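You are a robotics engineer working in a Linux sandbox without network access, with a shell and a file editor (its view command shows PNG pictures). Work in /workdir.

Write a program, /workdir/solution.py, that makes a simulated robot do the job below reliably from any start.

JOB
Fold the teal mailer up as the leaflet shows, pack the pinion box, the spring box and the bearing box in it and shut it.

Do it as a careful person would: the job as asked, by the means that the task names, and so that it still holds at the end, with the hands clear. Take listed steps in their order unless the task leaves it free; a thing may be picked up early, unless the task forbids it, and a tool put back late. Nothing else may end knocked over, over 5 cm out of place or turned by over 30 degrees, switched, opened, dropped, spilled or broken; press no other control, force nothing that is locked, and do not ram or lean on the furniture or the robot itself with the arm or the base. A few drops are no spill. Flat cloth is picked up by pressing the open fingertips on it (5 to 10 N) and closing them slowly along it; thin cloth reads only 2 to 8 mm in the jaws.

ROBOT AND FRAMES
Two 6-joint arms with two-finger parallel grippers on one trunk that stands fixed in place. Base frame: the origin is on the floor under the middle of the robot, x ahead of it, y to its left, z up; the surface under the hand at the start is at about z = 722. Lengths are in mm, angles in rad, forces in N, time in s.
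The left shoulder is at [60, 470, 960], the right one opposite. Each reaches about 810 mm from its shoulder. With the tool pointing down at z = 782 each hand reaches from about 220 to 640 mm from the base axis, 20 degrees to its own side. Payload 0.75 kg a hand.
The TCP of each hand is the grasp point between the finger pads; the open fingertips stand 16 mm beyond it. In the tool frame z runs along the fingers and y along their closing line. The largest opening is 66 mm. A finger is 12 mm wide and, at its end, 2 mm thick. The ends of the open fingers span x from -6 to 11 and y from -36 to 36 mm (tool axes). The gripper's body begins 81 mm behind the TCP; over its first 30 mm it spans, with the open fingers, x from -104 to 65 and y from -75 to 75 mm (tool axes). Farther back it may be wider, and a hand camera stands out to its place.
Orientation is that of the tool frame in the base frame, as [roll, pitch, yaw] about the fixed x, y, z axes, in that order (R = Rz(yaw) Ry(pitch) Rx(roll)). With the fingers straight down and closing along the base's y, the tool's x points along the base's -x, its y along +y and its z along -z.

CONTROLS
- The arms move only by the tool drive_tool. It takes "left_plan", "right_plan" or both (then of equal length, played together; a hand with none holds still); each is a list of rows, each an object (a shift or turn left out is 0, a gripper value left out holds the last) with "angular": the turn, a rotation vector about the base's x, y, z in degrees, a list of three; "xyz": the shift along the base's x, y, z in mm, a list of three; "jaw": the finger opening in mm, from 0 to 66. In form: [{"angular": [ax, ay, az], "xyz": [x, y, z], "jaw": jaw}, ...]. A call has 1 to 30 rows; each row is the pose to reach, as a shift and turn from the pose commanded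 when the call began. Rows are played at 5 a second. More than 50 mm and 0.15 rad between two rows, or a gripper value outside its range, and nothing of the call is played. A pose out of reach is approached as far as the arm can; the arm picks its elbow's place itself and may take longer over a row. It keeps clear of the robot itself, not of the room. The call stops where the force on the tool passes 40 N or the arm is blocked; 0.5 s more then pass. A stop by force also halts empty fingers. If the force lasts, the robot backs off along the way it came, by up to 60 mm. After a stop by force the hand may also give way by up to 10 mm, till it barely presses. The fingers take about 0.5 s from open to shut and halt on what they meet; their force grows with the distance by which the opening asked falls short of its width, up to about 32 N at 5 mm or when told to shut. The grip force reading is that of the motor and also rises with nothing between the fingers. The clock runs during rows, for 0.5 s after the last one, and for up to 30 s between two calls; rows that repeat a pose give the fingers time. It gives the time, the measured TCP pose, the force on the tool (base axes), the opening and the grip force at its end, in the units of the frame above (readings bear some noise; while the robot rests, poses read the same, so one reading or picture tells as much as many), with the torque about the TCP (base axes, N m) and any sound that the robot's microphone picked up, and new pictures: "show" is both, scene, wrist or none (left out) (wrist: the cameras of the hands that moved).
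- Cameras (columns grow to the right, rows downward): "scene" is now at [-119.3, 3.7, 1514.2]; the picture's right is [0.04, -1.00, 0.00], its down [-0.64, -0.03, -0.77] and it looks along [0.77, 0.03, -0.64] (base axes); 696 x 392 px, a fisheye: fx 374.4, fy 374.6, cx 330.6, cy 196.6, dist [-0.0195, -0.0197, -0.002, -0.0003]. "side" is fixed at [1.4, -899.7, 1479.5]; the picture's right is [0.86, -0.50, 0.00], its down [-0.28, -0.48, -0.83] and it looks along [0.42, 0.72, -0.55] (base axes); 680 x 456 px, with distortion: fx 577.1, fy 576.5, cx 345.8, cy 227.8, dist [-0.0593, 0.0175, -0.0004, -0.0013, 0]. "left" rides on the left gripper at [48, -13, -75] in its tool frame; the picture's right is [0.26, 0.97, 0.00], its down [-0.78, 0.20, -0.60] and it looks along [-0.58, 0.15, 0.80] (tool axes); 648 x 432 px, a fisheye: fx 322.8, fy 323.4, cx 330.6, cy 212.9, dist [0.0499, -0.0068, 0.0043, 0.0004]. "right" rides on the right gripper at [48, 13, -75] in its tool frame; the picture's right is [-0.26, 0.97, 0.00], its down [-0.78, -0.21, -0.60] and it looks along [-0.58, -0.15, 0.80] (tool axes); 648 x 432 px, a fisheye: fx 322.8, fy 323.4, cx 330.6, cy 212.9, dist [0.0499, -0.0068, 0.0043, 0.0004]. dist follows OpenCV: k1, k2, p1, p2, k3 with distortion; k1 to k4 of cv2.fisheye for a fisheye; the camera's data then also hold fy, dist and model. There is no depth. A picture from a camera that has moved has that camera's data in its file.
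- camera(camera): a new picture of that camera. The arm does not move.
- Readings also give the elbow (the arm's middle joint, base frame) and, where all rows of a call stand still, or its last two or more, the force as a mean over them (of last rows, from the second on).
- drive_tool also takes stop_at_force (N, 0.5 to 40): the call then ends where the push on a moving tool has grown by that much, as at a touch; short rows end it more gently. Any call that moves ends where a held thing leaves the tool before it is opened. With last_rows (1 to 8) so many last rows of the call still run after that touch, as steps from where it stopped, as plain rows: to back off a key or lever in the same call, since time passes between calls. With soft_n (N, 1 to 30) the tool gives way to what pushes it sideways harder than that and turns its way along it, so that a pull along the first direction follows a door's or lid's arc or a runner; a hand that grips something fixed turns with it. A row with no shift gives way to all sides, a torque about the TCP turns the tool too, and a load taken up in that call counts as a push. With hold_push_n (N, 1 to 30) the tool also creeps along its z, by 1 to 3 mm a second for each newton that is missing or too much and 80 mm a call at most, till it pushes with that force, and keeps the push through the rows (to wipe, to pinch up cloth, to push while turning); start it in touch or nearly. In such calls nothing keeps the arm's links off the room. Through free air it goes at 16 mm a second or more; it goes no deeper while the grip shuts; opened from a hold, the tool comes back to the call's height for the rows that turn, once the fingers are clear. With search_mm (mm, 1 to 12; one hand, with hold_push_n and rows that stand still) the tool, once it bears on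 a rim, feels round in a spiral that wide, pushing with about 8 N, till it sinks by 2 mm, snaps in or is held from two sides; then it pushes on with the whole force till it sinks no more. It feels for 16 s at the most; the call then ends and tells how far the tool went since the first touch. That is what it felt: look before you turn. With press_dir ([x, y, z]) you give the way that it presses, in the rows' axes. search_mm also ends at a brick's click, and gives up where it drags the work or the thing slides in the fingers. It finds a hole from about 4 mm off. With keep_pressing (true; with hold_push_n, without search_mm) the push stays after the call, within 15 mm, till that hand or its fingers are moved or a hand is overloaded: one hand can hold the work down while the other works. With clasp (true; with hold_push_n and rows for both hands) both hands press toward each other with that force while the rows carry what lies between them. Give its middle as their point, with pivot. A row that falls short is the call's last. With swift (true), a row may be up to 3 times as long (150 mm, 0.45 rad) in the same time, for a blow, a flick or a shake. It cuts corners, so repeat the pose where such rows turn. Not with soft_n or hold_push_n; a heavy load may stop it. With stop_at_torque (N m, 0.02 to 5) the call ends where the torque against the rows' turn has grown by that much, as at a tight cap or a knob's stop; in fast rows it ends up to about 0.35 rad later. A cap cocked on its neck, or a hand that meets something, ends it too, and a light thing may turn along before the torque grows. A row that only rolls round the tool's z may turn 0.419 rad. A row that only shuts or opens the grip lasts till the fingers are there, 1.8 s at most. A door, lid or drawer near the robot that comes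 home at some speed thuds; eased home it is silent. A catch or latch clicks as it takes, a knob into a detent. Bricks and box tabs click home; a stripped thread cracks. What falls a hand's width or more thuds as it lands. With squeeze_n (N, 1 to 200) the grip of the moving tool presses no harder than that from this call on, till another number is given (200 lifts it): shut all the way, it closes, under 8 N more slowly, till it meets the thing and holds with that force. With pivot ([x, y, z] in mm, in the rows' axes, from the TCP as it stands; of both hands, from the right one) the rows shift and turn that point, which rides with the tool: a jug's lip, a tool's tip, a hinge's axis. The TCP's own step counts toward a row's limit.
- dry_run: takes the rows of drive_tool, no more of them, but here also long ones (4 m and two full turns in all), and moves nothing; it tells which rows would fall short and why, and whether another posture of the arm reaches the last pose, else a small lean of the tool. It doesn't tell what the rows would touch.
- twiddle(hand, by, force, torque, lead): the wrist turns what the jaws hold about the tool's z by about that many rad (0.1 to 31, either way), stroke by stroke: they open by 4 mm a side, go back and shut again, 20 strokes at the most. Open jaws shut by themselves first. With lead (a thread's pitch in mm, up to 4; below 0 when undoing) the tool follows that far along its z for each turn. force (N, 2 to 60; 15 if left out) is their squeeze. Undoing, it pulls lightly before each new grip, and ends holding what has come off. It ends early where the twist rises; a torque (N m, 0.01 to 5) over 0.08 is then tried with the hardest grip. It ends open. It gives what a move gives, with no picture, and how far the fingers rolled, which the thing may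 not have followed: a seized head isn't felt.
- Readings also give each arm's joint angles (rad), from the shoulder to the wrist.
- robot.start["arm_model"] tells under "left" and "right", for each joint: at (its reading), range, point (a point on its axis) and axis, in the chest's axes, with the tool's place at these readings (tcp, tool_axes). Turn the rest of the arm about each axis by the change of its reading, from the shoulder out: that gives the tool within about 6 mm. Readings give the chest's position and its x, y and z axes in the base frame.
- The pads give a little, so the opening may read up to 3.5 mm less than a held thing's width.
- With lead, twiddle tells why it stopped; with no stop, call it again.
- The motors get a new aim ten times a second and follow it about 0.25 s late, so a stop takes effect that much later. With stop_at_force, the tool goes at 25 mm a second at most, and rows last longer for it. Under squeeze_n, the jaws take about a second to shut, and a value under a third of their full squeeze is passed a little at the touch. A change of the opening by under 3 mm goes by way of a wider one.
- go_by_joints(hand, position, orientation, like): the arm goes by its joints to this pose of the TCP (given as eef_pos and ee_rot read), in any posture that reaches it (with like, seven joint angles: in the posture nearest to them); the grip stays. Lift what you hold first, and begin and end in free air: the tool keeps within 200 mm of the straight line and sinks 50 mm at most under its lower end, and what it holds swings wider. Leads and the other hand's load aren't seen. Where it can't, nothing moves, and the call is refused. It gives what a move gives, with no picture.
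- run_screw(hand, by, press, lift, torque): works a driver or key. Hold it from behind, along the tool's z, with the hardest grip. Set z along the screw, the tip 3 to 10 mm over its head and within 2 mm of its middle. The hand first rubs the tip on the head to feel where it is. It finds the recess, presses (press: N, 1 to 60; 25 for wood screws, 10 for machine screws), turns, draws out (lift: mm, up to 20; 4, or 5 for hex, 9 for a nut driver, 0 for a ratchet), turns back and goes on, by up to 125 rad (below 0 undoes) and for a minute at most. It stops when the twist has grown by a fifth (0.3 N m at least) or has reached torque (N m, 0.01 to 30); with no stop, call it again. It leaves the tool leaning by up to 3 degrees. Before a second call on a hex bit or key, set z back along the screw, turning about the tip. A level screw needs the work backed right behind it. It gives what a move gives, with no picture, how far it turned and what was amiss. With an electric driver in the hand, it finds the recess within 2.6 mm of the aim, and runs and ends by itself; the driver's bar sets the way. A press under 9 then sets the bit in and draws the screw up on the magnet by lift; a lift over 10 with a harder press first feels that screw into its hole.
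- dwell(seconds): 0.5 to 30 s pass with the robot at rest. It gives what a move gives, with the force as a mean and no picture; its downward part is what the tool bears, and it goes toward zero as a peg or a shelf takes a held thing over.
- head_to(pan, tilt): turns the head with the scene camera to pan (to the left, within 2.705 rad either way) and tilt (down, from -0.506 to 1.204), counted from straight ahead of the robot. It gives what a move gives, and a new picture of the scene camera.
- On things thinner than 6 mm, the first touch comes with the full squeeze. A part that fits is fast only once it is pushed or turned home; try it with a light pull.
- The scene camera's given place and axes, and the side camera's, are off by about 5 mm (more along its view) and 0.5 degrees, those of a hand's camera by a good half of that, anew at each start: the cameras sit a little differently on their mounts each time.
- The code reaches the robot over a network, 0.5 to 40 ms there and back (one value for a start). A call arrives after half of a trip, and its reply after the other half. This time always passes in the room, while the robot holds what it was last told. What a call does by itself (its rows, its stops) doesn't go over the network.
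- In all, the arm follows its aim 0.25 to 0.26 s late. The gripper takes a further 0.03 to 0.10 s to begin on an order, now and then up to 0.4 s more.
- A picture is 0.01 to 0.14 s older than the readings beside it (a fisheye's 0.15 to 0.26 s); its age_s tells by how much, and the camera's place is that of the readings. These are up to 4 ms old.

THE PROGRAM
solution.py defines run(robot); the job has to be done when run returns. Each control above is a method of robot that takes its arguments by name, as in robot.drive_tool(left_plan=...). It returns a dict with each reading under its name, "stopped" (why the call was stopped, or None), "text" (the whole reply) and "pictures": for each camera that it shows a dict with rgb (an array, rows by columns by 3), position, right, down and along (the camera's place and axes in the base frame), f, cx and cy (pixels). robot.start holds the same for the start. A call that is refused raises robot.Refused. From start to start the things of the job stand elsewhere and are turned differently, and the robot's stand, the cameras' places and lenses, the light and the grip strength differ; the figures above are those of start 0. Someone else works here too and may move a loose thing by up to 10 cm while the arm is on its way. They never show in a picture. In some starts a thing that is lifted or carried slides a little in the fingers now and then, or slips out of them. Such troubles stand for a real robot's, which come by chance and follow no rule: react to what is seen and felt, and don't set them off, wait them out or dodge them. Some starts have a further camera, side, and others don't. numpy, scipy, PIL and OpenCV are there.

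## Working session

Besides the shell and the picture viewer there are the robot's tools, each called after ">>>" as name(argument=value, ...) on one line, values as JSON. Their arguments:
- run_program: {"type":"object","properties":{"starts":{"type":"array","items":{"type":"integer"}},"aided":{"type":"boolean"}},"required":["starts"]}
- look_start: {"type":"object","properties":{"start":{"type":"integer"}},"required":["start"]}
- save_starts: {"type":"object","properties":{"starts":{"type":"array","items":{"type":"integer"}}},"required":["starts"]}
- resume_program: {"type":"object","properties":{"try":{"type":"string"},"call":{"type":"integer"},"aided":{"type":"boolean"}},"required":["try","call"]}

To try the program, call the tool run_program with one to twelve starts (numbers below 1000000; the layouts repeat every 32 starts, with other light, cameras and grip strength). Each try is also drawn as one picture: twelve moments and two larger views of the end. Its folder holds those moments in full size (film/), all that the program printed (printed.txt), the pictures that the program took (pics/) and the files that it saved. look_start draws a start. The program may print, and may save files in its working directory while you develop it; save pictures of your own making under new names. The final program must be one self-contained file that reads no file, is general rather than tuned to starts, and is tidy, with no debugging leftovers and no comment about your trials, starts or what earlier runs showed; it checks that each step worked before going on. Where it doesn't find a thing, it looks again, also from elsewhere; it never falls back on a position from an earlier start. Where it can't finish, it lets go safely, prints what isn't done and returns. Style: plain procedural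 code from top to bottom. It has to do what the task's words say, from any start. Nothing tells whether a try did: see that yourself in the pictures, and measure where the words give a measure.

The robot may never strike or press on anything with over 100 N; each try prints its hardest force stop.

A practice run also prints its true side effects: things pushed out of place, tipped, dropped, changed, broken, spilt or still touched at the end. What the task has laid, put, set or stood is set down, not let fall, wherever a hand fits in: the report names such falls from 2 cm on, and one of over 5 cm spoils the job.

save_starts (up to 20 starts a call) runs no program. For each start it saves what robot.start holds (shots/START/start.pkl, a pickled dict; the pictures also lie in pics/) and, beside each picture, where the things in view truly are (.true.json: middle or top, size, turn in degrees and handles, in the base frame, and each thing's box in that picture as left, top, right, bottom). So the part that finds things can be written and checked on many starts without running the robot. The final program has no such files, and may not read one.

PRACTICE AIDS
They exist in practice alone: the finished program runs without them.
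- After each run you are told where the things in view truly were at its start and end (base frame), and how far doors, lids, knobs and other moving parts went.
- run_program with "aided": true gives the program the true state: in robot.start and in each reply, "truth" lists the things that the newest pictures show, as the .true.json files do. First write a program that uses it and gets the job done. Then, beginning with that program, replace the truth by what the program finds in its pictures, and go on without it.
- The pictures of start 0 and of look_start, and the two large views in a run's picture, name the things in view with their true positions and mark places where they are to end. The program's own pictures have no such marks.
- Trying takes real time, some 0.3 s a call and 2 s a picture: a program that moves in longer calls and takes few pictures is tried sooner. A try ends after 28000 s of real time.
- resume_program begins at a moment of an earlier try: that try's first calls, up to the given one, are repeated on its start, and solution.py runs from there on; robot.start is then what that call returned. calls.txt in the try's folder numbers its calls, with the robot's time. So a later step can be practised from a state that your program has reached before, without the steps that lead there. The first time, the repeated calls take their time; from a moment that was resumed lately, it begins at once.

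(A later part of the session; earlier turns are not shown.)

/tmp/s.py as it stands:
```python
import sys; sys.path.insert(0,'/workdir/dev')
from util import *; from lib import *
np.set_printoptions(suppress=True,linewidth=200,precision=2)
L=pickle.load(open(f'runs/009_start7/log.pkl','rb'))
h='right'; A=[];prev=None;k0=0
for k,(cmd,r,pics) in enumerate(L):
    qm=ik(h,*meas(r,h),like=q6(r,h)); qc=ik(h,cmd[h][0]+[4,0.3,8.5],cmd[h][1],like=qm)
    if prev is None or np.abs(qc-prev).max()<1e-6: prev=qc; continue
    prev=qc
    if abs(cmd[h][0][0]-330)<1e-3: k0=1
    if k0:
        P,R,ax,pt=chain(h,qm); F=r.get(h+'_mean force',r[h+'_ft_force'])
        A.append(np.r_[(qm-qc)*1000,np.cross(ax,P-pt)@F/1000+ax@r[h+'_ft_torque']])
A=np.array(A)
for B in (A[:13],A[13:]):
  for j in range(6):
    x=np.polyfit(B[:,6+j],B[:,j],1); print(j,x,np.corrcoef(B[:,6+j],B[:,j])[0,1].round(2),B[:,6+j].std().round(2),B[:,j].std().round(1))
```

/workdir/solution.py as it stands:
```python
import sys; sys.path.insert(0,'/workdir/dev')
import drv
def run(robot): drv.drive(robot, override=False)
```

```bash
cd /workdir; ls; ls dev; wc -l dev/*.py; python3 dev/build.py /tmp/built.py; wc -l /tmp/built.py
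```

```text
dev
old
pics
runs
shots
solution.py
start0
__pycache__
blank.png
build.py
cal1.pkl
calposes.py
coll.py
core.py
core_old.py
devsol.py
drv.py
dv.py
ed.py
find.py
flat.py
fr.py
job.py
kin.py
leaflet.pkl
lib.py
lid_ok.py
main.py
model.py
mont.py
off.py
pr.sh
see.py
sim.py
util.py
vt.py
vtest.py
    24 dev/build.py
     0 dev/calposes.py
    49 dev/coll.py
   231 dev/core.py
   224 dev/core_old.py
     3 dev/devsol.py
    95 dev/drv.py
   109 dev/dv.py
     4 dev/ed.py
   115 dev/find.py
    49 dev/flat.py
    21 dev/fr.py
   603 dev/job.py
    36 dev/kin.py
   102 dev/lib.py
    18 dev/lid_ok.py
   212 dev/main.py
    25 dev/model.py
    17 dev/mont.py
    39 dev/off.py
   276 dev/see.py
    79 dev/sim.py
    30 dev/util.py
    29 dev/vt.py
    16 dev/vtest.py
  2406 total
1419 lines
1419 /tmp/built.py
```

```bash
cd /workdir; cat dev/job.py
```

```text
from find import *


def say(*a): pass


# ---------------------------------------------------------------- moving about the mailer
ROOM = {}
PARK = {"left": (np.array([350.0, 290, 985]), orient(-75, 0)), "right": (np.array([350.0, -250, 985]), orient(75, 0))}


def tip_to(p, R, jaw=None, push=None, finger=0.0, free=False):
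    """A leg that takes a fingertip (finger mm along the closing line) to p, all in the mailer's frame."""
    M = BOX["axes"]
    return BOX["at"] + M @ (np.array(p, float) - R @ (TIP + finger * Y)), M @ R, jaw, None if push is None else M @ push, free


def tip_now(hand, finger=0.0):
    P, R = hand_pose(hand)
    return BOX["axes"].T @ (P + R @ (TIP + finger * Y) - BOX["at"])


def on_panel(name, p, angles=None):
    turn, shift = panel_frame(name, angles or BOX["angles"])
    return turn @ np.array(p, float) + shift


def park(robot, *hands):
    move(robot, step=40, **{hand: [(*PARK[hand], 66, None, True)] for hand in hands})


def arrive(robot, hand, hover, via=(), changed={}):
    """Goes to a hover pose and looks from there; follows a mailer that isn't where it was."""
    for _ in range(3):
        leg = hover()
        move(robot, step=40, **{hand: [*via, leg]})
        look(robot, hand, changed=changed)
        if np.linalg.norm(hover()[0] - leg[0]) < 15:
            return
        via = ()
    raise Trouble("the mailer does not lie still")


def within_room(at, yaw):
    """The nearest place where the mailer, turned that way, keeps off the leaflet and the tray."""
    points = np.vstack([on_panel(name, [*corner, 0]) for name in PANELS for corner in OUTLINES[name]]) @ rot_z(rad(yaw)).T
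    x, low = min(at[0], ROOM["far"] - points[:, 0].max()), points[points[:, 2] < 30]
    return np.array([x, max(at[1], (np.interp(x + low[:, 0], *ROOM["tray"]) + 9 - low[:, 1]).max())])


def lies_at(goal, yaw, reach=14, turn=6):
    return np.linalg.norm(BOX["at"][:2] - within_room(goal, yaw)) < reach and abs(BOX["yaw"] - yaw) < turn


def carry(robot, leg, goal, yaw, middle=None):
    """Slides the gripped mailer over the table; leg gives the grip in the mailer's frame."""
    start, yaw0, way = BOX["at"][:2], BOX["yaw"], []
    shares, places = ([0, 1], [start, goal]) if middle is None else ([0, 0.35, 0.65, 1], [start, middle, middle, goal])
    count = int(np.clip(abs(yaw - yaw0) / 7, 10, 26))
    for t in np.arange(1, count + 1) / count:
        turned = yaw0 + (yaw - yaw0) * t
        set_frame(within_room([np.interp(t, shares, v) for v in zip(*places)], turned), turned)
        way.append(leg())
    move(robot, step=14, left=way)


def press_down(robot, hand, p, R, hover, force):
    """The shut fingers press the mailer on the table, and stay there."""
    if "hold" in BOX and BOX["hold"][0] == hand and np.linalg.norm(tip_now(hand) - p) < 9:
        return
    unhold(robot)
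    arrive(robot, hand, lambda: tip_to(p + hover, R, 0, free=True))
    move(robot, step=30, **{hand: [tip_to(p + 8 * Z, R)]})
    trim(robot, [hand], 2)
    move(robot, step=5, **{hand: [tip_to(p, R), tip_to(p, R, push=-force * Z)]})
    BOX["hold"] = hand, p, R


def hold_base(robot, x, y, heading, spin, force=20, tilt=46):
    R = orient(heading - BOX["yaw"], tilt, spin)
    press_down(robot, "right", np.array([x, y, 4.0]), R, 70 * Z - 30 * R[:, 2], force)


def hold_wall(robot, side, hand, x=-20, y=60, tilt=62, force=26):
    s = SIDES[side]
    press_down(robot, hand, np.array([x, s * y, 65.0]), orient(-90 * s, tilt, 90 * s), np.array([0, 30 * s, 50]), force)


def unhold(robot):
    if "hold" in BOX:
        hand, p, R = BOX.pop("hold")
        move(robot, step=20, **{hand: [tip_to(p + 6 * Z, R), tip_to(p + 15 * Z - 60 * R[:, 2], R), tip_to(p + 70 * Z - 80 * R[:, 2], R)]})


def back_off(robot):
    """The hands that aren't holding the mailer down let go, draw back and go aside."""
    for hand in HANDS:
        P, R = hand_pose(hand)
        if hand != BOX.get("hold", [None])[0] and np.linalg.norm(P - PARK[hand][0]) > 40:
            jaw, drawn = min(66, ARM[hand]["width"] + 14), P - 50 * R[:, 2] + 20 * Z
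            high = np.array([*drawn[:2], max(drawn[2], PARK[hand][0][2] - 30)])
            for way in ([(P + 3 * Z, R, jaw, None, False)] * 3, [(drawn, R, jaw, None, False)], [(high, R, jaw, None, False)]):
                try:
                    move(robot, step=15, squeeze_n=200, **{hand: way})
                except Trouble:
                    continue
            park(robot, hand)


# ---------------------------------------------------------------- lifting flat card
def clamp_lift(robot, name, across, length, flip, top):
    """One finger presses at the hinge, the other on the flap's edge; rolling the hand tips the flap up."""
    _, out, distance = HINGES[name]
    hinge, span = out * distance + across + 3 * Z, min(66, length + 10)
    inside, level, press = span - length - 2.5, np.degrees(2.4 / span), -18 * Z
    top -= np.clip(BOX["angles"][name] - 2, 0, 15)

    def leg(lift, tilt, jaw, width, push=None, free=False):
        R = orient(np.degrees(np.arctan2(-out[1], -out[0])), tilt, 90 * flip)
        return tip_to(hinge - out * inside + lift * Z, R, jaw, push, flip * width / 2, free)

    arrive(robot, "left", lambda: leg(70, level, span, span, free=True))
    move(robot, step=30, left=[leg(6, level, span, span)])
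    trim(robot, ["left"])
    move(robot, step=4, left=[leg(0, level, span, span), leg(0, level, span, span, press)])
    press = press + np.clip(ARM["left"]["force"][2] - 22, 0, 8) * Z
    move(robot, step=4, left=[leg(0, level, span - 14, span - 2.5, press)] * 2, squeeze_n=10)
    width = ARM["left"]["width"]
    say(robot, "clamped", "left")
    if width < span - 10.5:
        move(robot, step=15, squeeze_n=200, left=[leg(6, level, width, width), leg(60, level, span, span)])
        return
    move(robot, step=12, left=[leg(0, -t, span - 14, width, press) for t in np.linspace(0, top, 5)[1:]])
    say(robot, "rolled", "left")
    now = ARM["left"]["width"]
    move(robot, step=5, left=[leg(0, -top, span - 14, width)] * 2 + [leg(2, -top, now + 2, width), leg(6, -top, span, width)])
    move(robot, step=15, squeeze_n=200, left=[leg(15, -top, span, width), leg(60, 0, span, width)])
    look(robot, "left", changed={name: (0, 25)})


def ear_leg(lift, jaw=None, angle=0, free=False):
    """Both fingers on the edges of the left back ear, clear above the slot beside it; it turns with the back wall."""
    turn, shift = panel_frame("back", {"back": angle})
    return tip_to(turn @ [81.7, 103, 5.6 + lift] + shift, turn @ orient(180, 2.5, -90), jaw, free=free)


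def take_ear(robot):
    """Lifts the ear a little, if need be, and grips it across its width."""
    for least in (13, 15, 18, 20, 20):
        if BOX["angles"]["left back ear"] < least:
            clamp_lift(robot, "left back ear", 77 * X, 49.5, -1, 42)
        if BOX["angles"]["left back ear"] < 13:
            continue
        arrive(robot, "left", lambda: ear_leg(55, 66, free=True))
        for lift in (4, 0):
            move(robot, step=25, left=[ear_leg(lift)])
            trim(robot, ["left"], 1.5)
        move(robot, step=4, squeeze_n=20, left=[ear_leg(0, jaw) for jaw in (66, 46, 46)])
        say(robot, "ear held", "left")
        if 50 < ARM["left"]["width"] < 61:
            return
        move(robot, step=20, left=[ear_leg(2, 66), ear_leg(55)])
        look(robot, "left", changed={"left back ear": (0, 35)})
    raise Trouble("the ear slips from the fingers")


def drag_by_ear(robot, goal, yaw):
    take_ear(robot)
    carry(robot, lambda: ear_leg(3), goal, yaw)
    say(robot, "carried", "left")
    move(robot, step=20, squeeze_n=200, left=[ear_leg(1), ear_leg(1, 64), ear_leg(1, 64), ear_leg(20, 64), ear_leg(55, 66)])
    look(robot, "left", "right")


def lift_by_ear(robot):
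    """Raises the back wall a little by its ear, then presses that ear flat, since a bent one would prop the wall up."""
    def over_ear(z):
        return tip_to([62, 116, z], orient(180, 2.5, -90), 0)

    take_ear(robot)
    move(robot, step=10, left=[ear_leg(1, None, angle) for angle in np.linspace(0, 50, 6)])
    say(robot, "lifted", "left")
    move(robot, step=12, squeeze_n=200, left=[ear_leg(1, None, 35), ear_leg(1, None, 22), ear_leg(2, 66, 22),
                                              ear_leg(2, 66, 22), ear_leg(35, 66, 22)])
    move(robot, step=12, left=[over_ear(45), over_ear(45), over_ear(5), over_ear(5)])
    say(robot, "ear flat", "left")
    move(robot, step=25, left=[over_ear(40), ear_leg(70, 66, 22)])
    look(robot, "left", changed={"back": (0, 35), "left back ear": (0, 30)})


# ---------------------------------------------------------------- back wall and front wall
def on_wall(name, y, radius, angle):
    """A point on the outer face of the front or back wall, that far from its hinge."""
    out = HINGES[name][1]
    return on_panel(name, out * (51.5 + radius) + y * Y, {name: angle})


def crease(robot, wall, leg, finger=0.0):
    """Presses an overfolded wall ever harder, till it is bent so far that it will stay upright."""
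    out, angle = HINGES[wall][1], 140
    for force in (10, 16, 21, 25, 28, 30, 30, 32, 32, 32):
        slant = out * np.sin(rad(angle + 5)) + Z * (1 - np.cos(rad(angle + 5)))
        move(robot, step=5, left=[leg(angle, -force * slant / np.linalg.norm(slant))] * 6)
        p = tip_now("left", finger)
        angle = max(angle, np.degrees(np.arctan2(p[2] - 1.5, p @ out - 51.5)) + 3)
        say(robot, "crease %d %.0f" % (force, angle), "left")
        if angle >= 156.5 or np.linalg.norm(ARM["left"]["force"]) > 26:
            break
    return angle


def fold_back_wall(robot):
    """The shut fingers go under the tuck and sweep it over; then they slide down and crease the wall."""
    def leg(radius, angle, y=42, push=None, free=False):
        tilt = np.interp(angle, [10, 40, 120, 140], [45, 55, 55, 45])
        return tip_to(on_wall("back", y, radius, angle), orient(-105, tilt, -90), 0, push, 0, free)

    hold_base(robot, -35, -77, 82, 22, 18, 48)
    if BOX["angles"]["back"] < 12:
        lift_by_ear(robot)
    now = BOX["angles"]["back"]
    if now < 12:
        return
    move(robot, step=40, left=[leg(185, now + 25, 150, free=True), leg(182, max(7, now - 18), 100), leg(180, max(6, now - 18), 55)])
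    sweep = ((178, 20), (175, 35), (172, 50), (170, 65), (168, 80), (160, 96), (138, 108), (120, 118))
    move(robot, step=22, left=[leg(radius, angle) for radius, angle in sweep if angle > now - 10])
    say(robot, "up", "left")
    move(robot, step=15, left=[leg(100, 128, 36), leg(75, 132, 30), leg(50, 134, 25), leg(50, 140, 25)])
    angle = crease(robot, "back", lambda angle, push: leg(50, angle, 25, push))
    move(robot, step=15, left=[leg(50, angle, 25), leg(50, 132, 25), leg(100, 125, 36), leg(150, 112), leg(165, 95),
                               leg(168, 75), leg(180, 68, 150)])
    unhold(robot)
    park(robot, "left", "right")
    BOX["angles"].update({"right back ear": -30, "left back ear": -30, "right wing": -15})
    look(robot, "left", "right", changed={"back": (10, 105), "left back ear": (-45, 20), "right back ear": (-45, 5), "right wing": (-30, 5)})


def drag_by_tuck(robot, goal, yaw):
    def leg(lift, jaw=None, aside=0, free=False):
        return tip_to(on_panel("tuck", [244, 35 + aside, 1.5]) + lift * Z, orient(0, 0, 90), jaw, free=free)

    arrive(robot, "left", lambda: leg(0, 66, 75, True))
    move(robot, step=25, left=[leg(0), leg(0)])
    move(robot, left=[leg(0, 0)] * 2)
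    say(robot, "tuck held", "left")
    carry(robot, lambda: leg(4), goal, yaw)
    move(robot, step=20, left=[leg(0), leg(0, 50), leg(0, 66), leg(0, 66, 110)])
    park(robot, "left")
    look(robot, "left", "right")


def fold_front_wall(robot):
    """The near finger's pad scoops the wall's upper edge; past the upright, its tip creases the wall."""
    def leg(angle, push=None, back=0.0, lift=0.0, free=False):
        jaw, tilt = np.interp(angle, [60, 140], [66, 26]), np.interp(angle, [15, 90, 140], [3, 20, 33])
        p = on_wall("front", 22 if held > -62 else -19, 61 if angle < 70 else 49, angle)
        if angle < 70:
            p = p - rot_y(-rad(tilt)) @ Z * min(14, p[2] - 2.5)
        return tip_to(p - back * X + lift * Z, orient(0, tilt, 90), jaw, push, -jaw / 2, free)

    first, held = max(10, BOX["angles"]["front"] - 15), np.clip(110 - BOX["at"][1], -76, -52)
    hold_base(robot, 26, held, 78, 90, 22)
    arrive(robot, "left", lambda: leg(first, None, 4, 60, True))
    move(robot, step=30, left=[leg(first, None, 4, 6)])
    trim(robot, ["left"])
    move(robot, step=8, left=[leg(first, None, 4)] + [leg(a) for a in (12, 17, 24, 32, 45, 60, 75, 95) if a > first])
    say(robot, "up", "left")
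    move(robot, step=12, left=[leg(120), leg(140)])
    angle = crease(robot, "front", leg, -13)
    move(robot, step=12, left=[leg(a) for a in (angle, 140, 120, 95, 75)] + [leg(75, None, 5, 70)])
    BOX["angles"].update({"right front ear": -35, "left front ear": -35})
    look(robot, "left", changed={"front": (5, 105), "left front ear": (-45, 5), "right front ear": (-45, 5)})


def square_walls(robot):
    """Nudges the front wall, and the back wall by the tuck, to the upright; any farther and the wing would bar the side flap."""
    def leg(x, z, free=False):
        return tip_to([x, 20, z], orient(0, 12, 90), 0, free=free)

    move(robot, step=40, left=[leg(-80, 150, True), leg(-80, 45)])
    move(robot, step=6, left=[leg(-51, 45)])
    say(robot, "front squared", "left")
    move(robot, step=30, left=[leg(-75, 45), leg(-75, 180), leg(-40, 245), leg(110, 245), leg(115, 200)])
    move(robot, step=12, left=[leg(59, 200)])
    say(robot, "back squared", "left")
    move(robot, step=30, left=[leg(90, 200), leg(90, 245)])
    park(robot, "left")
    look(robot, "left", changed={"back": (75, 100), "front": (75, 100)})


# ---------------------------------------------------------------- side walls
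LEAN = 12


def fold_ear(robot, side, wall):
    """The shut fingers push an ear far round and keep it there a while, so that it stays square."""
    s, e, ear = SIDES[side], 1 if wall == "back" else -1, "%s %s ear" % (side, wall)

    def leg(angle, away=0, free=False):
        p = on_panel(ear, [e * 72.5, s * np.interp(angle, [10, 60], [120, 113.5]), -3], {wall: 88, ear: max(angle, 0)})
        p = p + min(angle, 0) * np.array([-e, s * 0.15, 0])
        R = orient(s * np.interp(angle, [10, 120], [-102, -58] if wall == "back" else [-85, -86]), 50, s * e * 90)
        return tip_to(p + away * np.array([0, s * 0.6, 0.8]), R, 0, free=free)

    first = np.clip(BOX["angles"][ear] - 20, -55, 40)
    via = tip_to([-10, s * 165, 190], orient(-90 * s, 0, 0), 66, free=True)
    move(robot, step=40, left=[via, leg(first, 70, True), leg(first)])
    trim(robot, ["left"], 2)
    move(robot, step=12, left=[leg(a) for a in range(0, 121, 20) if a > first])
    move(robot, step=8, left=[leg(a) for a in (135, 144, 150, 150)])
    say(robot, "ear over", "left")
    take_readings(robot.dwell(seconds=12))
    move(robot, step=15, left=[leg(a) for a in (130, 105, 80, 55)] + [leg(55, 90), via])
    BOX["angles"][ear] = 88
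    look(robot, "left", changed={wall: (70, 97), ear: (-45, 100)})


def flap_leg(side, y, z, tilt, jaw, finger, lean, swing=0, push=None, free=False):
    """The outer (finger 1) or inner (-1) fingertip at y, z in the side flap's cross section."""
    s = SIDES[side]
    R = rot_y(-rad(lean)) @ orient((swing - 90) * s, tilt, 90 * s)
    return tip_to([-12, s * y, z], R, jaw, push, -s * finger * jaw / 2, free)


def curl(radius, angle):
    """y, z of a point on the inner wall, bent that far from the upright outer wall."""
    bend, a = rad(min(angle, 90)), rad(angle)
    return (83.3 - 7 * np.sin(bend) - radius * np.sin(a) + 2 * np.cos(a), 62.7 + 7 * np.cos(bend) + radius * np.cos(a) + 2 * np.sin(a))


def raise_flap(robot, side):
    """Scoops the side flap up and curls it over once, so that it stays half raised."""
    def leg(y, z, free=False):
        return flap_leg(side, y, z, 45, 66, 1, np.interp(z, [30, 90], [0, 15]), free=free)

    def arc(angle, radius=112):
        return leg(83.3 + radius * np.cos(rad(angle)), 1.5 + radius * np.sin(rad(angle)))

    move(robot, step=40, left=[leg(230, 70, True), leg(222, 8)])
    trim(robot, ["left"], 2)
    move(robot, step=7, left=[leg(216, 2), arc(0.5, 113), arc(10), arc(20)])
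    say(robot, "scooped", "left")
    move(robot, step=15, left=[arc(a) for a in (35, 50, 65, 80)] + [leg(*curl(43, 0))])
    move(robot, step=12, left=[leg(*curl(43, a)) for a in (25, 50, 75, 100)])
    say(robot, "curled", "left")
    move(robot, step=20, left=[leg(*curl(43, a)) for a in (70, 35, 0)] + [arc(70), arc(52), leg(185, 110), leg(185, 160)])
    park(robot, "left")
    BOX["angles"].update({side + " top": 22, side + " inner": 22})
    look(robot, "left", changed={side + " outer": (0, 55)})


def roll_flap(robot, side):
    """The open jaws roll the inner wall over the ears and down; a pinch then snaps its tabs home."""
    def leg(y, z, jaw=66, finger=-1, tilt=10, push=None, free=False):
        return flap_leg(side, y, z, tilt, jaw, finger, LEAN, np.interp(y + 30 * (finger < 0), [110, 200], [0, 25]), push, free)

    move(robot, step=40, left=[leg(175, 160, 50, tilt=8, free=True), leg(165, 86, 50, tilt=8)])
    trim(robot, ["left"], 2)
    move(robot, step=15, left=[leg(135, 84, 50, tilt=8), leg(105, 86, tilt=8), leg(80, 88), leg(62, 85)])
    say(robot, "upright", "left")
    move(robot, step=8, left=[leg(54, 74), leg(50, 63), leg(98, 48, 60, 1)])
    say(robot, "die", "left")
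    HEARD.clear()
    move(robot, step=6, left=[leg(87, 46, 48, 1, 5), leg(86, 38, 40, 1, 2), leg(86, 29, 31, 1, 0), leg(86, 17, 31, 1, 0)])
    say(robot, "down", "left")
    for _ in range(3):
        move(robot, step=3, squeeze_n=200, left=[leg(85.5, 18, jaw, 1, 0) for jaw in (25, 19, 13)])
        move(robot, step=3, left=[leg(80, 19, 0, 0, 0)] * 3)
        say(robot, "pinched", "left")
        move(robot, step=2, left=[leg(80, 19, 0, 0, 0)] * 3 + [leg(80, 5, 0, 0, 0)], squeeze_n=10)
        say(robot, "dragged", "left")
        clicked = any("click" in sound for sound in HEARD)
        if clicked:
            break
    move(robot, step=8, left=[leg(80, 24, 30, 0, 0)] * 2 + [leg(80, 80, 30, 0, 0)], squeeze_n=200)
    if clicked:
        move(robot, step=8, left=[leg(78.5, 72, 0, 0, 0)])
        trim(robot, ["left"])
        move(robot, step=3, left=[leg(78.5, 64, 0, 0, 0, -9 * Z)] * 2)
        say(robot, "seated", "left")
    move(robot, step=20, left=[leg(80, 95, 30, 0, 0), leg(110, 150, 30, 0, 0)])
    park(robot, "left")
    outer, top, inner = [side + " " + part for part in ("outer", "top", "inner")]
    finished = {outer: 90, top: 92, inner: 88, side + " front ear": 90, side + " back ear": 90}
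    BOX["angles"].update(finished)
    look(robot, "left", changed={outer: (0, 95)})
    if clicked and BOX["angles"][outer] > 80:
        BOX["angles"].update(finished)
        LATCHED.update(finished)
    else:
        look(robot, "left", changed={top: (0, 95), inner: (0, 95)})


def turn_round(robot, side, goal, yaw, middle):
    """Takes the mailer by a finished side wall and slides it round."""
    def leg(z, jaw):
        return flap_leg(side, 80, z, 0, jaw, 0, LEAN)

    def above(free=False):
        return tip_to([-30, 0, 235], orient(-90 * SIDES[side], 0, 90 * SIDES[side]), 40, free=free)

    arrive(robot, "left", lambda: leg(150, 40), [above(True)])
    move(robot, step=30, left=[leg(75, 40)])
    trim(robot, ["left"], 2)
    move(robot, step=20, left=[leg(35, 40), leg(35, 0), leg(35, 0)])
    say(robot, "wall held", "left")
    carry(robot, lambda: leg(37, 0), goal, yaw, middle)
    say(robot, "turned", "left")
    move(robot, step=20, left=[leg(35, 0), leg(35, 40), leg(35, 40), leg(110, 40), above()])
    park(robot, "left")
    look(robot, "left", "right")


# ---------------------------------------------------------------- the lid
def fold_wing(robot, side):
    """One finger sweeps a wing forward, the other backs the lid; they pinch the crease and ease off."""
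    s = SIDES[side]

    def leg(angle, force=0, away=0.0, jaw=None, free=False):
        jaw, a = jaw or np.interp(angle, [90, 120, 150], [62, 54, 30]), rad(angle)
        along, normal = np.array([-np.sin(a), s * np.cos(a), 0]), np.array([np.cos(a), s * np.sin(a), 0])
        rest = on_panel("lid", [166, 0, 1.5])[0]
        x = np.interp(angle, [0, 40, 90, 120], [rest, 44, 45, 53]) if force else np.interp(angle, [60, 120], [rest, 53])
        p = np.array([x, s * 72.5, 116]) + np.interp(angle, [-60, 0], [46, 37]) * along + 2 * normal
        return tip_to(p + away * np.array([0, s * 0.8, 0.6]), orient(-90 * s, 55, 0), jaw, -force * normal, -s * jaw / 2, free)

    first = np.clip(BOX["angles"][side + " wing"] - 35, -60, 55)
    via = tip_to([0, 200 * s, 190], orient(-90 * s, 40, 0), 62, free=True)
    arrive(robot, side, lambda: leg(first, away=70, free=True), [via])
    move(robot, step=25, **{side: [leg(first)]})
    trim(robot, [side], 2)
    sweep = [leg(a, np.interp(a, [-30, 40, 130, 150], [0.1, 4, 4, 1])) for a in (-30, 0, 30, 60, 90, 110, 130, 150) if a > first]
    move(robot, step=10, **{side: sweep})
    say(robot, "wing 150", side)
    move(robot, step=8, **{side: [leg(163, jaw=15)] * 3})
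    say(robot, "wing pinched", side)
    take_readings(robot.dwell(seconds=10))
    move(robot, step=4, **{side: [leg(a) for a in (150, 135, 120, 105, 90, 75, 60)]})
    move(robot, step=25, **{side: [leg(60, away=70), via, tip_to([0, 125 * s, 210], orient(-90 * s, 0, 0), 66, free=True)]})
    BOX["angles"][side + " wing"] = 94
    look(robot, side, changed={"back": (82, 95), side + " wing": (-20, 105)})


def bend_tuck(robot):
    """Pinches the upright tuck and tips it forward."""
    def leg(lid, tuck, reach=12, jaw=0, aside=0, free=False):
        p = on_panel("tuck", [212 + reach, 15 + aside, 1.5], {"back": 88, "lid": lid, "tuck": tuck})
        return tip_to(p, orient(0, lid + tuck, 90), jaw, free=free)

    arrive(robot, "left", lambda: leg(0, 0, 30, 62, 95, True))
    move(robot, step=25, left=[leg(0, 0, 30, 62), leg(0, 0, 12, 62)])
    trim(robot, ["left"], 2)
    move(robot, step=20, left=[leg(0, 0)] * 2)
    say(robot, "tuck held", "left")
    move(robot, step=12, left=[leg(-t * 18, t * 100) for t in (0.25, 0.5, 0.75, 1, 1)])
    say(robot, "tuck bent", "left")
    move(robot, step=12, left=[leg(0, 72), leg(0, 70, 12, 44), leg(0, 62, 12, 44), leg(0, 60, 75, 44)])
    look(robot, "left", changed={"tuck": (0, 70)})


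def shut_lid(robot):
    """The front finger draws the lid down by its tuck and steers that behind the front wall; the rear one presses it home."""
    def by_tuck(lid, tuck, tilt, jaw=66, force=0):
        p = on_panel("tuck", [240, 15, -0.5], {"back": 91, "lid": lid, "tuck": tuck})
        toward = np.array([51.5, 15, 62.5]) - p
        return tip_to(p, orient(0, tilt, 90), jaw, force * toward / np.linalg.norm(toward), -jaw / 2)

    def by_both(lid, tuck, reach, span):
        angles = {"back": 88, "lid": lid, "tuck": tuck}
        front, rear = on_panel("tuck", [212 + reach, 15, 0], angles), on_panel("lid", [112.5 + span, 15, 0], angles)
        line = rear - front
        return tip_to((front + rear) / 2, orient(0, np.degrees(np.arctan2(line[2], line[0])), 90), np.linalg.norm(line), -2 * Z)

    def by_lid(lid, reach, tilt, jaw, force):
        turn, shift = panel_frame("lid", {"back": 91, "lid": lid})
        return tip_to(turn @ [112.5 + reach, 15, 0] + shift, orient(0, tilt, 90), jaw, force * turn[:, 2], jaw / 2)

    clear = tip_to([-20, 15, 160], orient(0, 0, 90), 66, finger=33)
    if BOX["angles"]["lid"] < 65:
        move(robot, step=30, left=[tip_to([0, 15, 235], orient(0, 30, 90), 66, free=True),
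                                   tip_to([50, 15, 225], orient(0, 20, 90), 66, finger=-33), by_tuck(-12, 49, 20)])
        trim(robot, ["left"], 2)
        move(robot, step=12, left=[by_tuck(5, 49, 15), by_tuck(22, 49, 10, 66, 1), by_tuck(36, 52, 3, 66, 1), by_tuck(42, 75, -3, 62, 2)])
        say(robot, "tuck 75", "left")
        for state in ((49, 96, 28, 54), (53, 108, 28, 60), (58, 115, 28, 62), (66, 115, 26, 64), (73, 110, 22, 66)):
            move(robot, step=8, left=[by_both(*state)])
            say(robot, "corner %s" % (state,), "left")
    else:
        move(robot, step=30, left=[(*clear[:4], True)])
    for state in ((72, 66, 15, 60, 2), (80, 70, 5, 66, 3), (90, 74, 0, 66, 4), (92, 74, 0, 66, 10)):
        move(robot, step=10, left=[by_lid(*state)])
        say(robot, "lid %s" % (state,), "left")
    take_readings(robot.dwell(seconds=20))
    move(robot, step=10, left=[clear])
    move(robot, step=40, left=[tip_to([-10, 170, 170], orient(-90, 0, 0), 66, free=True), tip_to([-10, 190, 75], orient(-90, 15, 0), 66, free=True)])
    BOX["angles"].update(back=91, lid=91, tuck=88)
    look(robot, "left", changed={"lid": (0, 93), "tuck": (30, 95)})
    park(robot, "left")


# ---------------------------------------------------------------- packing
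def over_part(pose, z, R, jaw, free=False):
    return np.array([pose[0], pose[1], z]) - R @ TIP, R, jaw, None, free


def grips(name, pose):
    """Ways to take a box, each as tool axes and the width between the pads: first across its width, then along its length."""
    heading, (length, width) = pose[2] % 180, SIZES[name]
    yield rot_y(rad(np.interp(pose[0], [255, 290], [7, 0]))) @ orient(heading, 18, 180), width
    for lean in (20, 33, 42):
        yield orient(heading, lean, 0), width
    for lean in (20, 33, 42):
        if length < 60:
            yield orient(heading - 90, lean, 0), length


def reachable_grip(name, pose):
    for rank, (R, width) in enumerate(grips(name, pose)):
        try:
            for z in (TRAY_FLOOR, TRAY_FLOOR + 70):
                joints_for("right", *over_part(pose, z, R, 66)[:2])
            return rank, R, width
        except Trouble:
            continue
    raise Trouble("the %s is out of reach" % name)


def seek_part(robot, name):
    """Finds a box in the scene picture, else from the right hand at several places."""
    score, pose = find_part(pictures(robot, "scene")[0], name)
    for x, y in ((300, -150), (420, -150), (330, -30), (380, -280)):
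        if score > 0.22:
            return pose
        move(robot, step=40, right=[(np.array([x, y, 985.0]), orient(0, 0), 66, None, True)])
        score, pose = max((find_part(view, name) for view in pictures(robot, "scene", "right")), key=lambda result: result[0])
    raise Trouble("the %s is not to be seen" % name)


def pick(robot, name):
    """Takes a box with the right hand, after a last look from just above it.
    Gives the grip's rank and axes, how high the fingertips are over the box's bottom, and where it lay."""
    pose = seek_part(robot, name)
    for gap in (12, 12, 12, 9, 9, 7, 7):
        rank, R, width = reachable_grip(name, pose)
        move(robot, step=40, right=[over_part(pose, TRAY_FLOOR + 65, R, 66, True)])
        score, now = find_part(pictures(robot, "right")[0], name, middle=pose[:2], span=260)
        spotted(robot, name, score, now)
        if score < 0.3:
            park(robot, "right")
            now = seek_part(robot, name)
        moved, pose = np.linalg.norm(now[:2] - pose[:2]), now
        if score < 0.3 or moved > 10:
            continue
        rank, R, width = reachable_grip(name, pose)
        wide = width + gap
        move(robot, step=25, right=[over_part(pose, TRAY_FLOOR + 26, R, wide)])
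        trim(robot, ["right"])
        move(robot, step=8, squeeze_n=200, right=[over_part(pose, TRAY_FLOOR + 4, R, jaw) for jaw in (wide, wide, width + 4, 0, 0)])
        say(robot, "picked", "right")
        depth = tip_now("right")[2] + TABLE - TRAY_FLOOR
        if abs(ARM["right"]["width"] - width + 1.5) < 4 and depth < 13:
            move(robot, step=15, right=[over_part(pose, TRAY_FLOOR + 40, R, 0)])
            return rank, R, max(depth, 3), pose
        move(robot, step=20, right=[over_part(pose, TRAY_FLOOR + z, R, wide) for z in (depth, depth, depth, 30, 65)])
    raise Trouble("the %s cannot be gripped" % name)


def lay_in(robot, name, R, depth, floor):
    """Carries the held box over the front wall and sets it down in the middle; tells whether it arrived."""
    R = BOX["axes"].T @ R
    R = rot_z(np.arctan(R[0, 1] / R[1, 1])) @ R

    def leg(x, z, jaw=None):
        return tip_to([x, 0, z], R, jaw)

    move(robot, step=22, right=[leg(-110, 76 + depth), leg(-5, 76 + depth), leg(3, floor + depth + 12)])
    width = ARM["right"]["width"]
    if width > SIZES[name][1] - 8:
        trim(robot, ["right"])
        move(robot, step=5, right=[leg(3, floor + depth + 0.5)] * 2)
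        say(robot, "set", "right")
        move(robot, right=[leg(3, floor + depth + 0.5, width + 8)] * 3 + [leg(3, floor + depth + 6, width + 16)])
    move(robot, step=20, right=[leg(1, floor + 30, 66), leg(-5, 85, 66), leg(-10, 110, 66)])
    score, pose = find_part(pictures(robot, "right")[0], name, TABLE + floor, BOX["at"][:2], 120)
    spotted(robot, name, score, pose)
    move(robot, step=30, right=[leg(-110, 135)])
    return score > 0.45


def set_on_tray(robot, pose, R, depth):
    P, now = hand_pose("right")
    move(robot, step=20, right=[(P + 30 * Z, now, 0, None, False), over_part(pose, TRAY_FLOOR + 75, R, 0), over_part(pose, TRAY_FLOOR + 14, R, 0)])
    trim(robot, ["right"])
    wide = ARM["right"]["width"] + 14
    move(robot, step=5, right=[over_part(pose, TRAY_FLOOR + depth, R, jaw) for jaw in (0, 0, wide, wide, wide)])
    move(robot, step=25, right=[over_part(pose, TRAY_FLOOR + 30, R, wide), over_part(pose, TRAY_FLOOR + 65, R, 66)])


def in_mailer(pose):
    return (np.abs((pose[:2] - BOX["at"][:2]) @ BOX["axes"][:2, :2]) < [50, 75]).all()


def spotted(*a): pass
```

```bash
cd /workdir; cat dev/main.py
```

```text
from job import *

# ---------------------------------------------------------------- the steps
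VIEWPOINTS = {"left": ((0, 60, -90, 0, 0), (60, 0, 0, 0, 0), (30, 60, -90, 42, 90), (30, 30, 90, 0, 0),
                       (-20, 0, 0, 15, 90), (60, 60, -100, 42, -90), (40, 0, 180, 0, 0)),
              "right": ((0, -30, 75, 10, 0), (30, -60, 85, 42, 90), (60, -60, 10, 0, 0), (30, -140, 90, 18, 180),
                        (30, -60, 90, 42, -90), (0, -120, 0, 10, -90))}


def find_blank(robot):
    for pan, tilt in ((0.1, 0.95), (0.5, 0.85), (-0.4, 0.85), (0.1, 0.6)):
        robot.head_to(pan=pan, tilt=tilt)
        scene = pictures(robot, "scene")[0]
        set_frame((400, 120), 0)
        if search_mailer(scene, np.arange(-180, 180, 6)) > 0.55:
            fit([scene], {"place": [10, 10, 5], "scene": CALIBRATION["scene"]})
            return scene
    raise Trouble("the blank is not to be seen")


def look_round(robot, hand):
    """Pictures of the blank from one hand in several postures."""
    views = []
    for dx, dy, *way in VIEWPOINTS[hand]:
        R = orient(*way)
        spot = np.clip(BOX["at"], [340, 100 if hand == "left" else 0, 0], [365, 200 if hand == "left" else 120, 999]) + [dx, dy, 0]
        P = spot - R @ ([48, 0, -75] + 250 * np.array([-0.6, 0, 0.8]))
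        try:
            move(robot, step=45, **{hand: [(P + max(0, 300 - P[0]) * X, R, 66, None, True)]})
        except Trouble:
            continue
        views += pictures(robot, hand)
    ARM[hand]["mount"][:3] = find_fingers(views)
    park(robot, hand)
    return views


def survey(robot):
    """Finds the blank, measures the errors of arms and cameras on its outline, and notes where the tray is."""
    park(robot, "left", "right")
    for _ in range(3):
        scene = find_blank(robot)
        views = look_round(robot, "left") + look_round(robot, "right")
        if np.mean(np.abs(pictures(robot, "scene")[0]["votes"] - scene["votes"])[scene["votes"] > 0] > 1) < 0.06:
            break
    share = fit(views + [scene], CALIBRATION, (25, 15, 8, 5, 3, 2, 2)).sum(1)
    calibrated(robot, views + [scene], share)
    places = np.array([seek_part(robot, name)[:2] for name in SIZES])
    slope, level = np.polyfit(places[:, 0], places[:, 1], 1)
    ends = places[:, 0].mean() + np.array([-230, -135, 125, 220])
    ROOM["tray"] = ends, slope * ends + level + 50 * np.hypot(1, slope) - [95, 0, 0, 95]
    ROOM["far"] = max(596, max((BOX["axes"] @ [*corner, 0])[0] for name in PANELS for corner in OUTLINES[name]) + BOX["at"][0])


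def calibrated(*a): pass


def insist(robot, complaint, done, step, *arguments, tries=3, changed={}):
    """Repeats a step till the pictures show that it has worked."""
    for _ in range(tries):
        if done():
            return
        try:
            step(robot, *arguments)
        except Trouble as trouble:
            print("Trying again:", trouble)
            back_off(robot)
            look(robot, "left", changed=changed)
    if not done():
        raise Trouble(complaint)


def bend(robot, name, least, step, *arguments, tries=4):
    insist(robot, "the %s panel springs back" % name, lambda: BOX["angles"][name] >= least, step, *arguments,
           tries=tries, changed={name: (-45, 105)})


def lay_out(robot):
    insist(robot, "the blank does not follow", lambda: lies_at((330, 85), 20), drag_by_ear, (330, 85), 20)


def back_wall(robot):
    bend(robot, "left inner", 6, clamp_lift, "left inner", 30 * X, 59.5, -1, 32)
    bend(robot, "back", 80, fold_back_wall)


def move_up(robot):
    insist(robot, "the mailer does not follow", lambda: lies_at((393, 85), 1, 17), drag_by_tuck, (389, 85), 1)


def front_wall(robot):
    bend(robot, "front", 7, clamp_lift, "front", 30 * Y, 61, 1, 35)
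    bend(robot, "front", 78, fold_front_wall)
    unhold(robot)


def hold_for(robot, side):
    """The right hand holds the mailer down across from the side that the left one works on."""
    if side == "left":
        hold_base(robot, 0, np.clip(125 - BOX["at"][1], -70, -45), 82, 90)
    else:
        hold_wall(robot, "left", "right")


def ears(robot, side):
    hold_for(robot, side)
    bend(robot, side + " inner", 6, clamp_lift, side + " inner", -22 * X, 59.5, SIDES[side], 31)
    for wall in ("back", "front"):
        bend(robot, "%s %s ear" % (side, wall), 72, fold_ear, side, wall)


def latch(robot, side):
    if BOX["angles"][side + " top"] + BOX["angles"][side + " inner"] > 85:
        raise Trouble("the side flap is curled too far to be rolled")
    hold_for(robot, side)
    bend(robot, side + " outer", 25, raise_flap, side)
    if side == "left":
        square_walls(robot)
    roll_flap(robot, side)


def side_wall(robot, side):
    insist(robot, "the side wall does not latch", lambda: side + " inner" in LATCHED, latch, side, changed={side + " outer": (0, 95)})
    unhold(robot)
    park(robot, "right")


def turn(robot, side, goal, yaw, middle):
    insist(robot, "the mailer does not turn", lambda: lies_at(goal, yaw, 20, 8), turn_round, side, goal, yaw, middle)


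def stow(robot, name):
    """Stacks a box in the mailer; one that can only be taken awkwardly is first fetched to a freed place on the tray."""
    rank, R, depth, pose = pick(robot, name)
    if rank and "free" in ROOM:
        set_on_tray(robot, ROOM["free"], rot_z(rad((ROOM["free"][2] - pose[2] + 90) % 180 - 90)) @ R, depth)
        park(robot, "right")
        return
    try:
        arrived = lay_in(robot, name, R, depth, 3 + HEIGHT * len(PACKED))
    except Trouble:
        set_on_tray(robot, pose, R, depth)
        raise
    park(robot, "right")
    if arrived or in_mailer(seek_part(robot, name)):
        PACKED.add(name)
    if not rank:
        ROOM["free"] = pose
    look(robot, "left")


def pack(robot, name):
    insist(robot, "the %s does not arrive in the mailer" % name, lambda: name in PACKED, stow, name, tries=5)


def wing(robot, side):
    other = "left" if side == "right" else "right"
    hold_wall(robot, other, other, -10, 81, 60, 24) if side == "left" else hold_wall(robot, other, other)
    bend(robot, side + " wing", 87, fold_wing, side)
    if side == "right":
        unhold(robot)
        park(robot, "left")


def close(robot):
    bend(robot, "tuck", 30, bend_tuck)
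    insist(robot, "the lid does not stay shut", lambda: BOX["angles"]["lid"] > 82 and BOX["angles"]["tuck"] > 75, shut_lid,
           tries=2, changed={"lid": (0, 93), "tuck": (30, 95)})
    unhold(robot)
    park(robot, "right")


STEPS = (("finding the blank and the boxes", survey), ("laying the blank out", lay_out), ("the back wall", back_wall),
         ("moving the mailer up", move_up), ("the front wall", front_wall),
         ("the left ears", ears, "left"), ("the left wall", side_wall, "left"),
         ("turning the mailer round", turn, "left", (384, 115), 177, (368, 147)),
         ("the right ears", ears, "right"), ("the right wall", side_wall, "right"),
         ("turning it toward the tray", turn, "right", (362, 85), 90, (375, 100)),
         *(("packing the " + name, pack, name) for name in SIZES),
         ("turning it back", turn, "left", (387, 100), 0, (375, 95)),
         ("the right wing", wing, "right"), ("the left wing", wing, "left"), ("shutting the lid", close))


def let_go(robot):
    for step in (back_off, unhold, back_off):
        try:
            step(robot)
        except (Trouble, robot.Refused) as trouble:
            print("While letting go:", trouble)


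def carry_out(robot, what, step, *arguments):
    """Does a step; after trouble, lets go, looks anew and tries once more. Tells whether it is done."""
    for again in (False, True):
        try:
            if again and step is not survey:
                look(robot, "left", "right")
            step(robot, *arguments)
            return True
        except (Trouble, robot.Refused) as trouble:
            print("Trouble with %s: %s" % (what, trouble))
            let_go(robot)
    return False


def run(robot):
    begin(robot)
    for index, entry in enumerate(STEPS):
        if not carry_out(robot, *entry):
            print("Not done:", "; ".join(what for what, *_ in STEPS[index:]))
            return
    print("The mailer is folded, packed and shut.")
```

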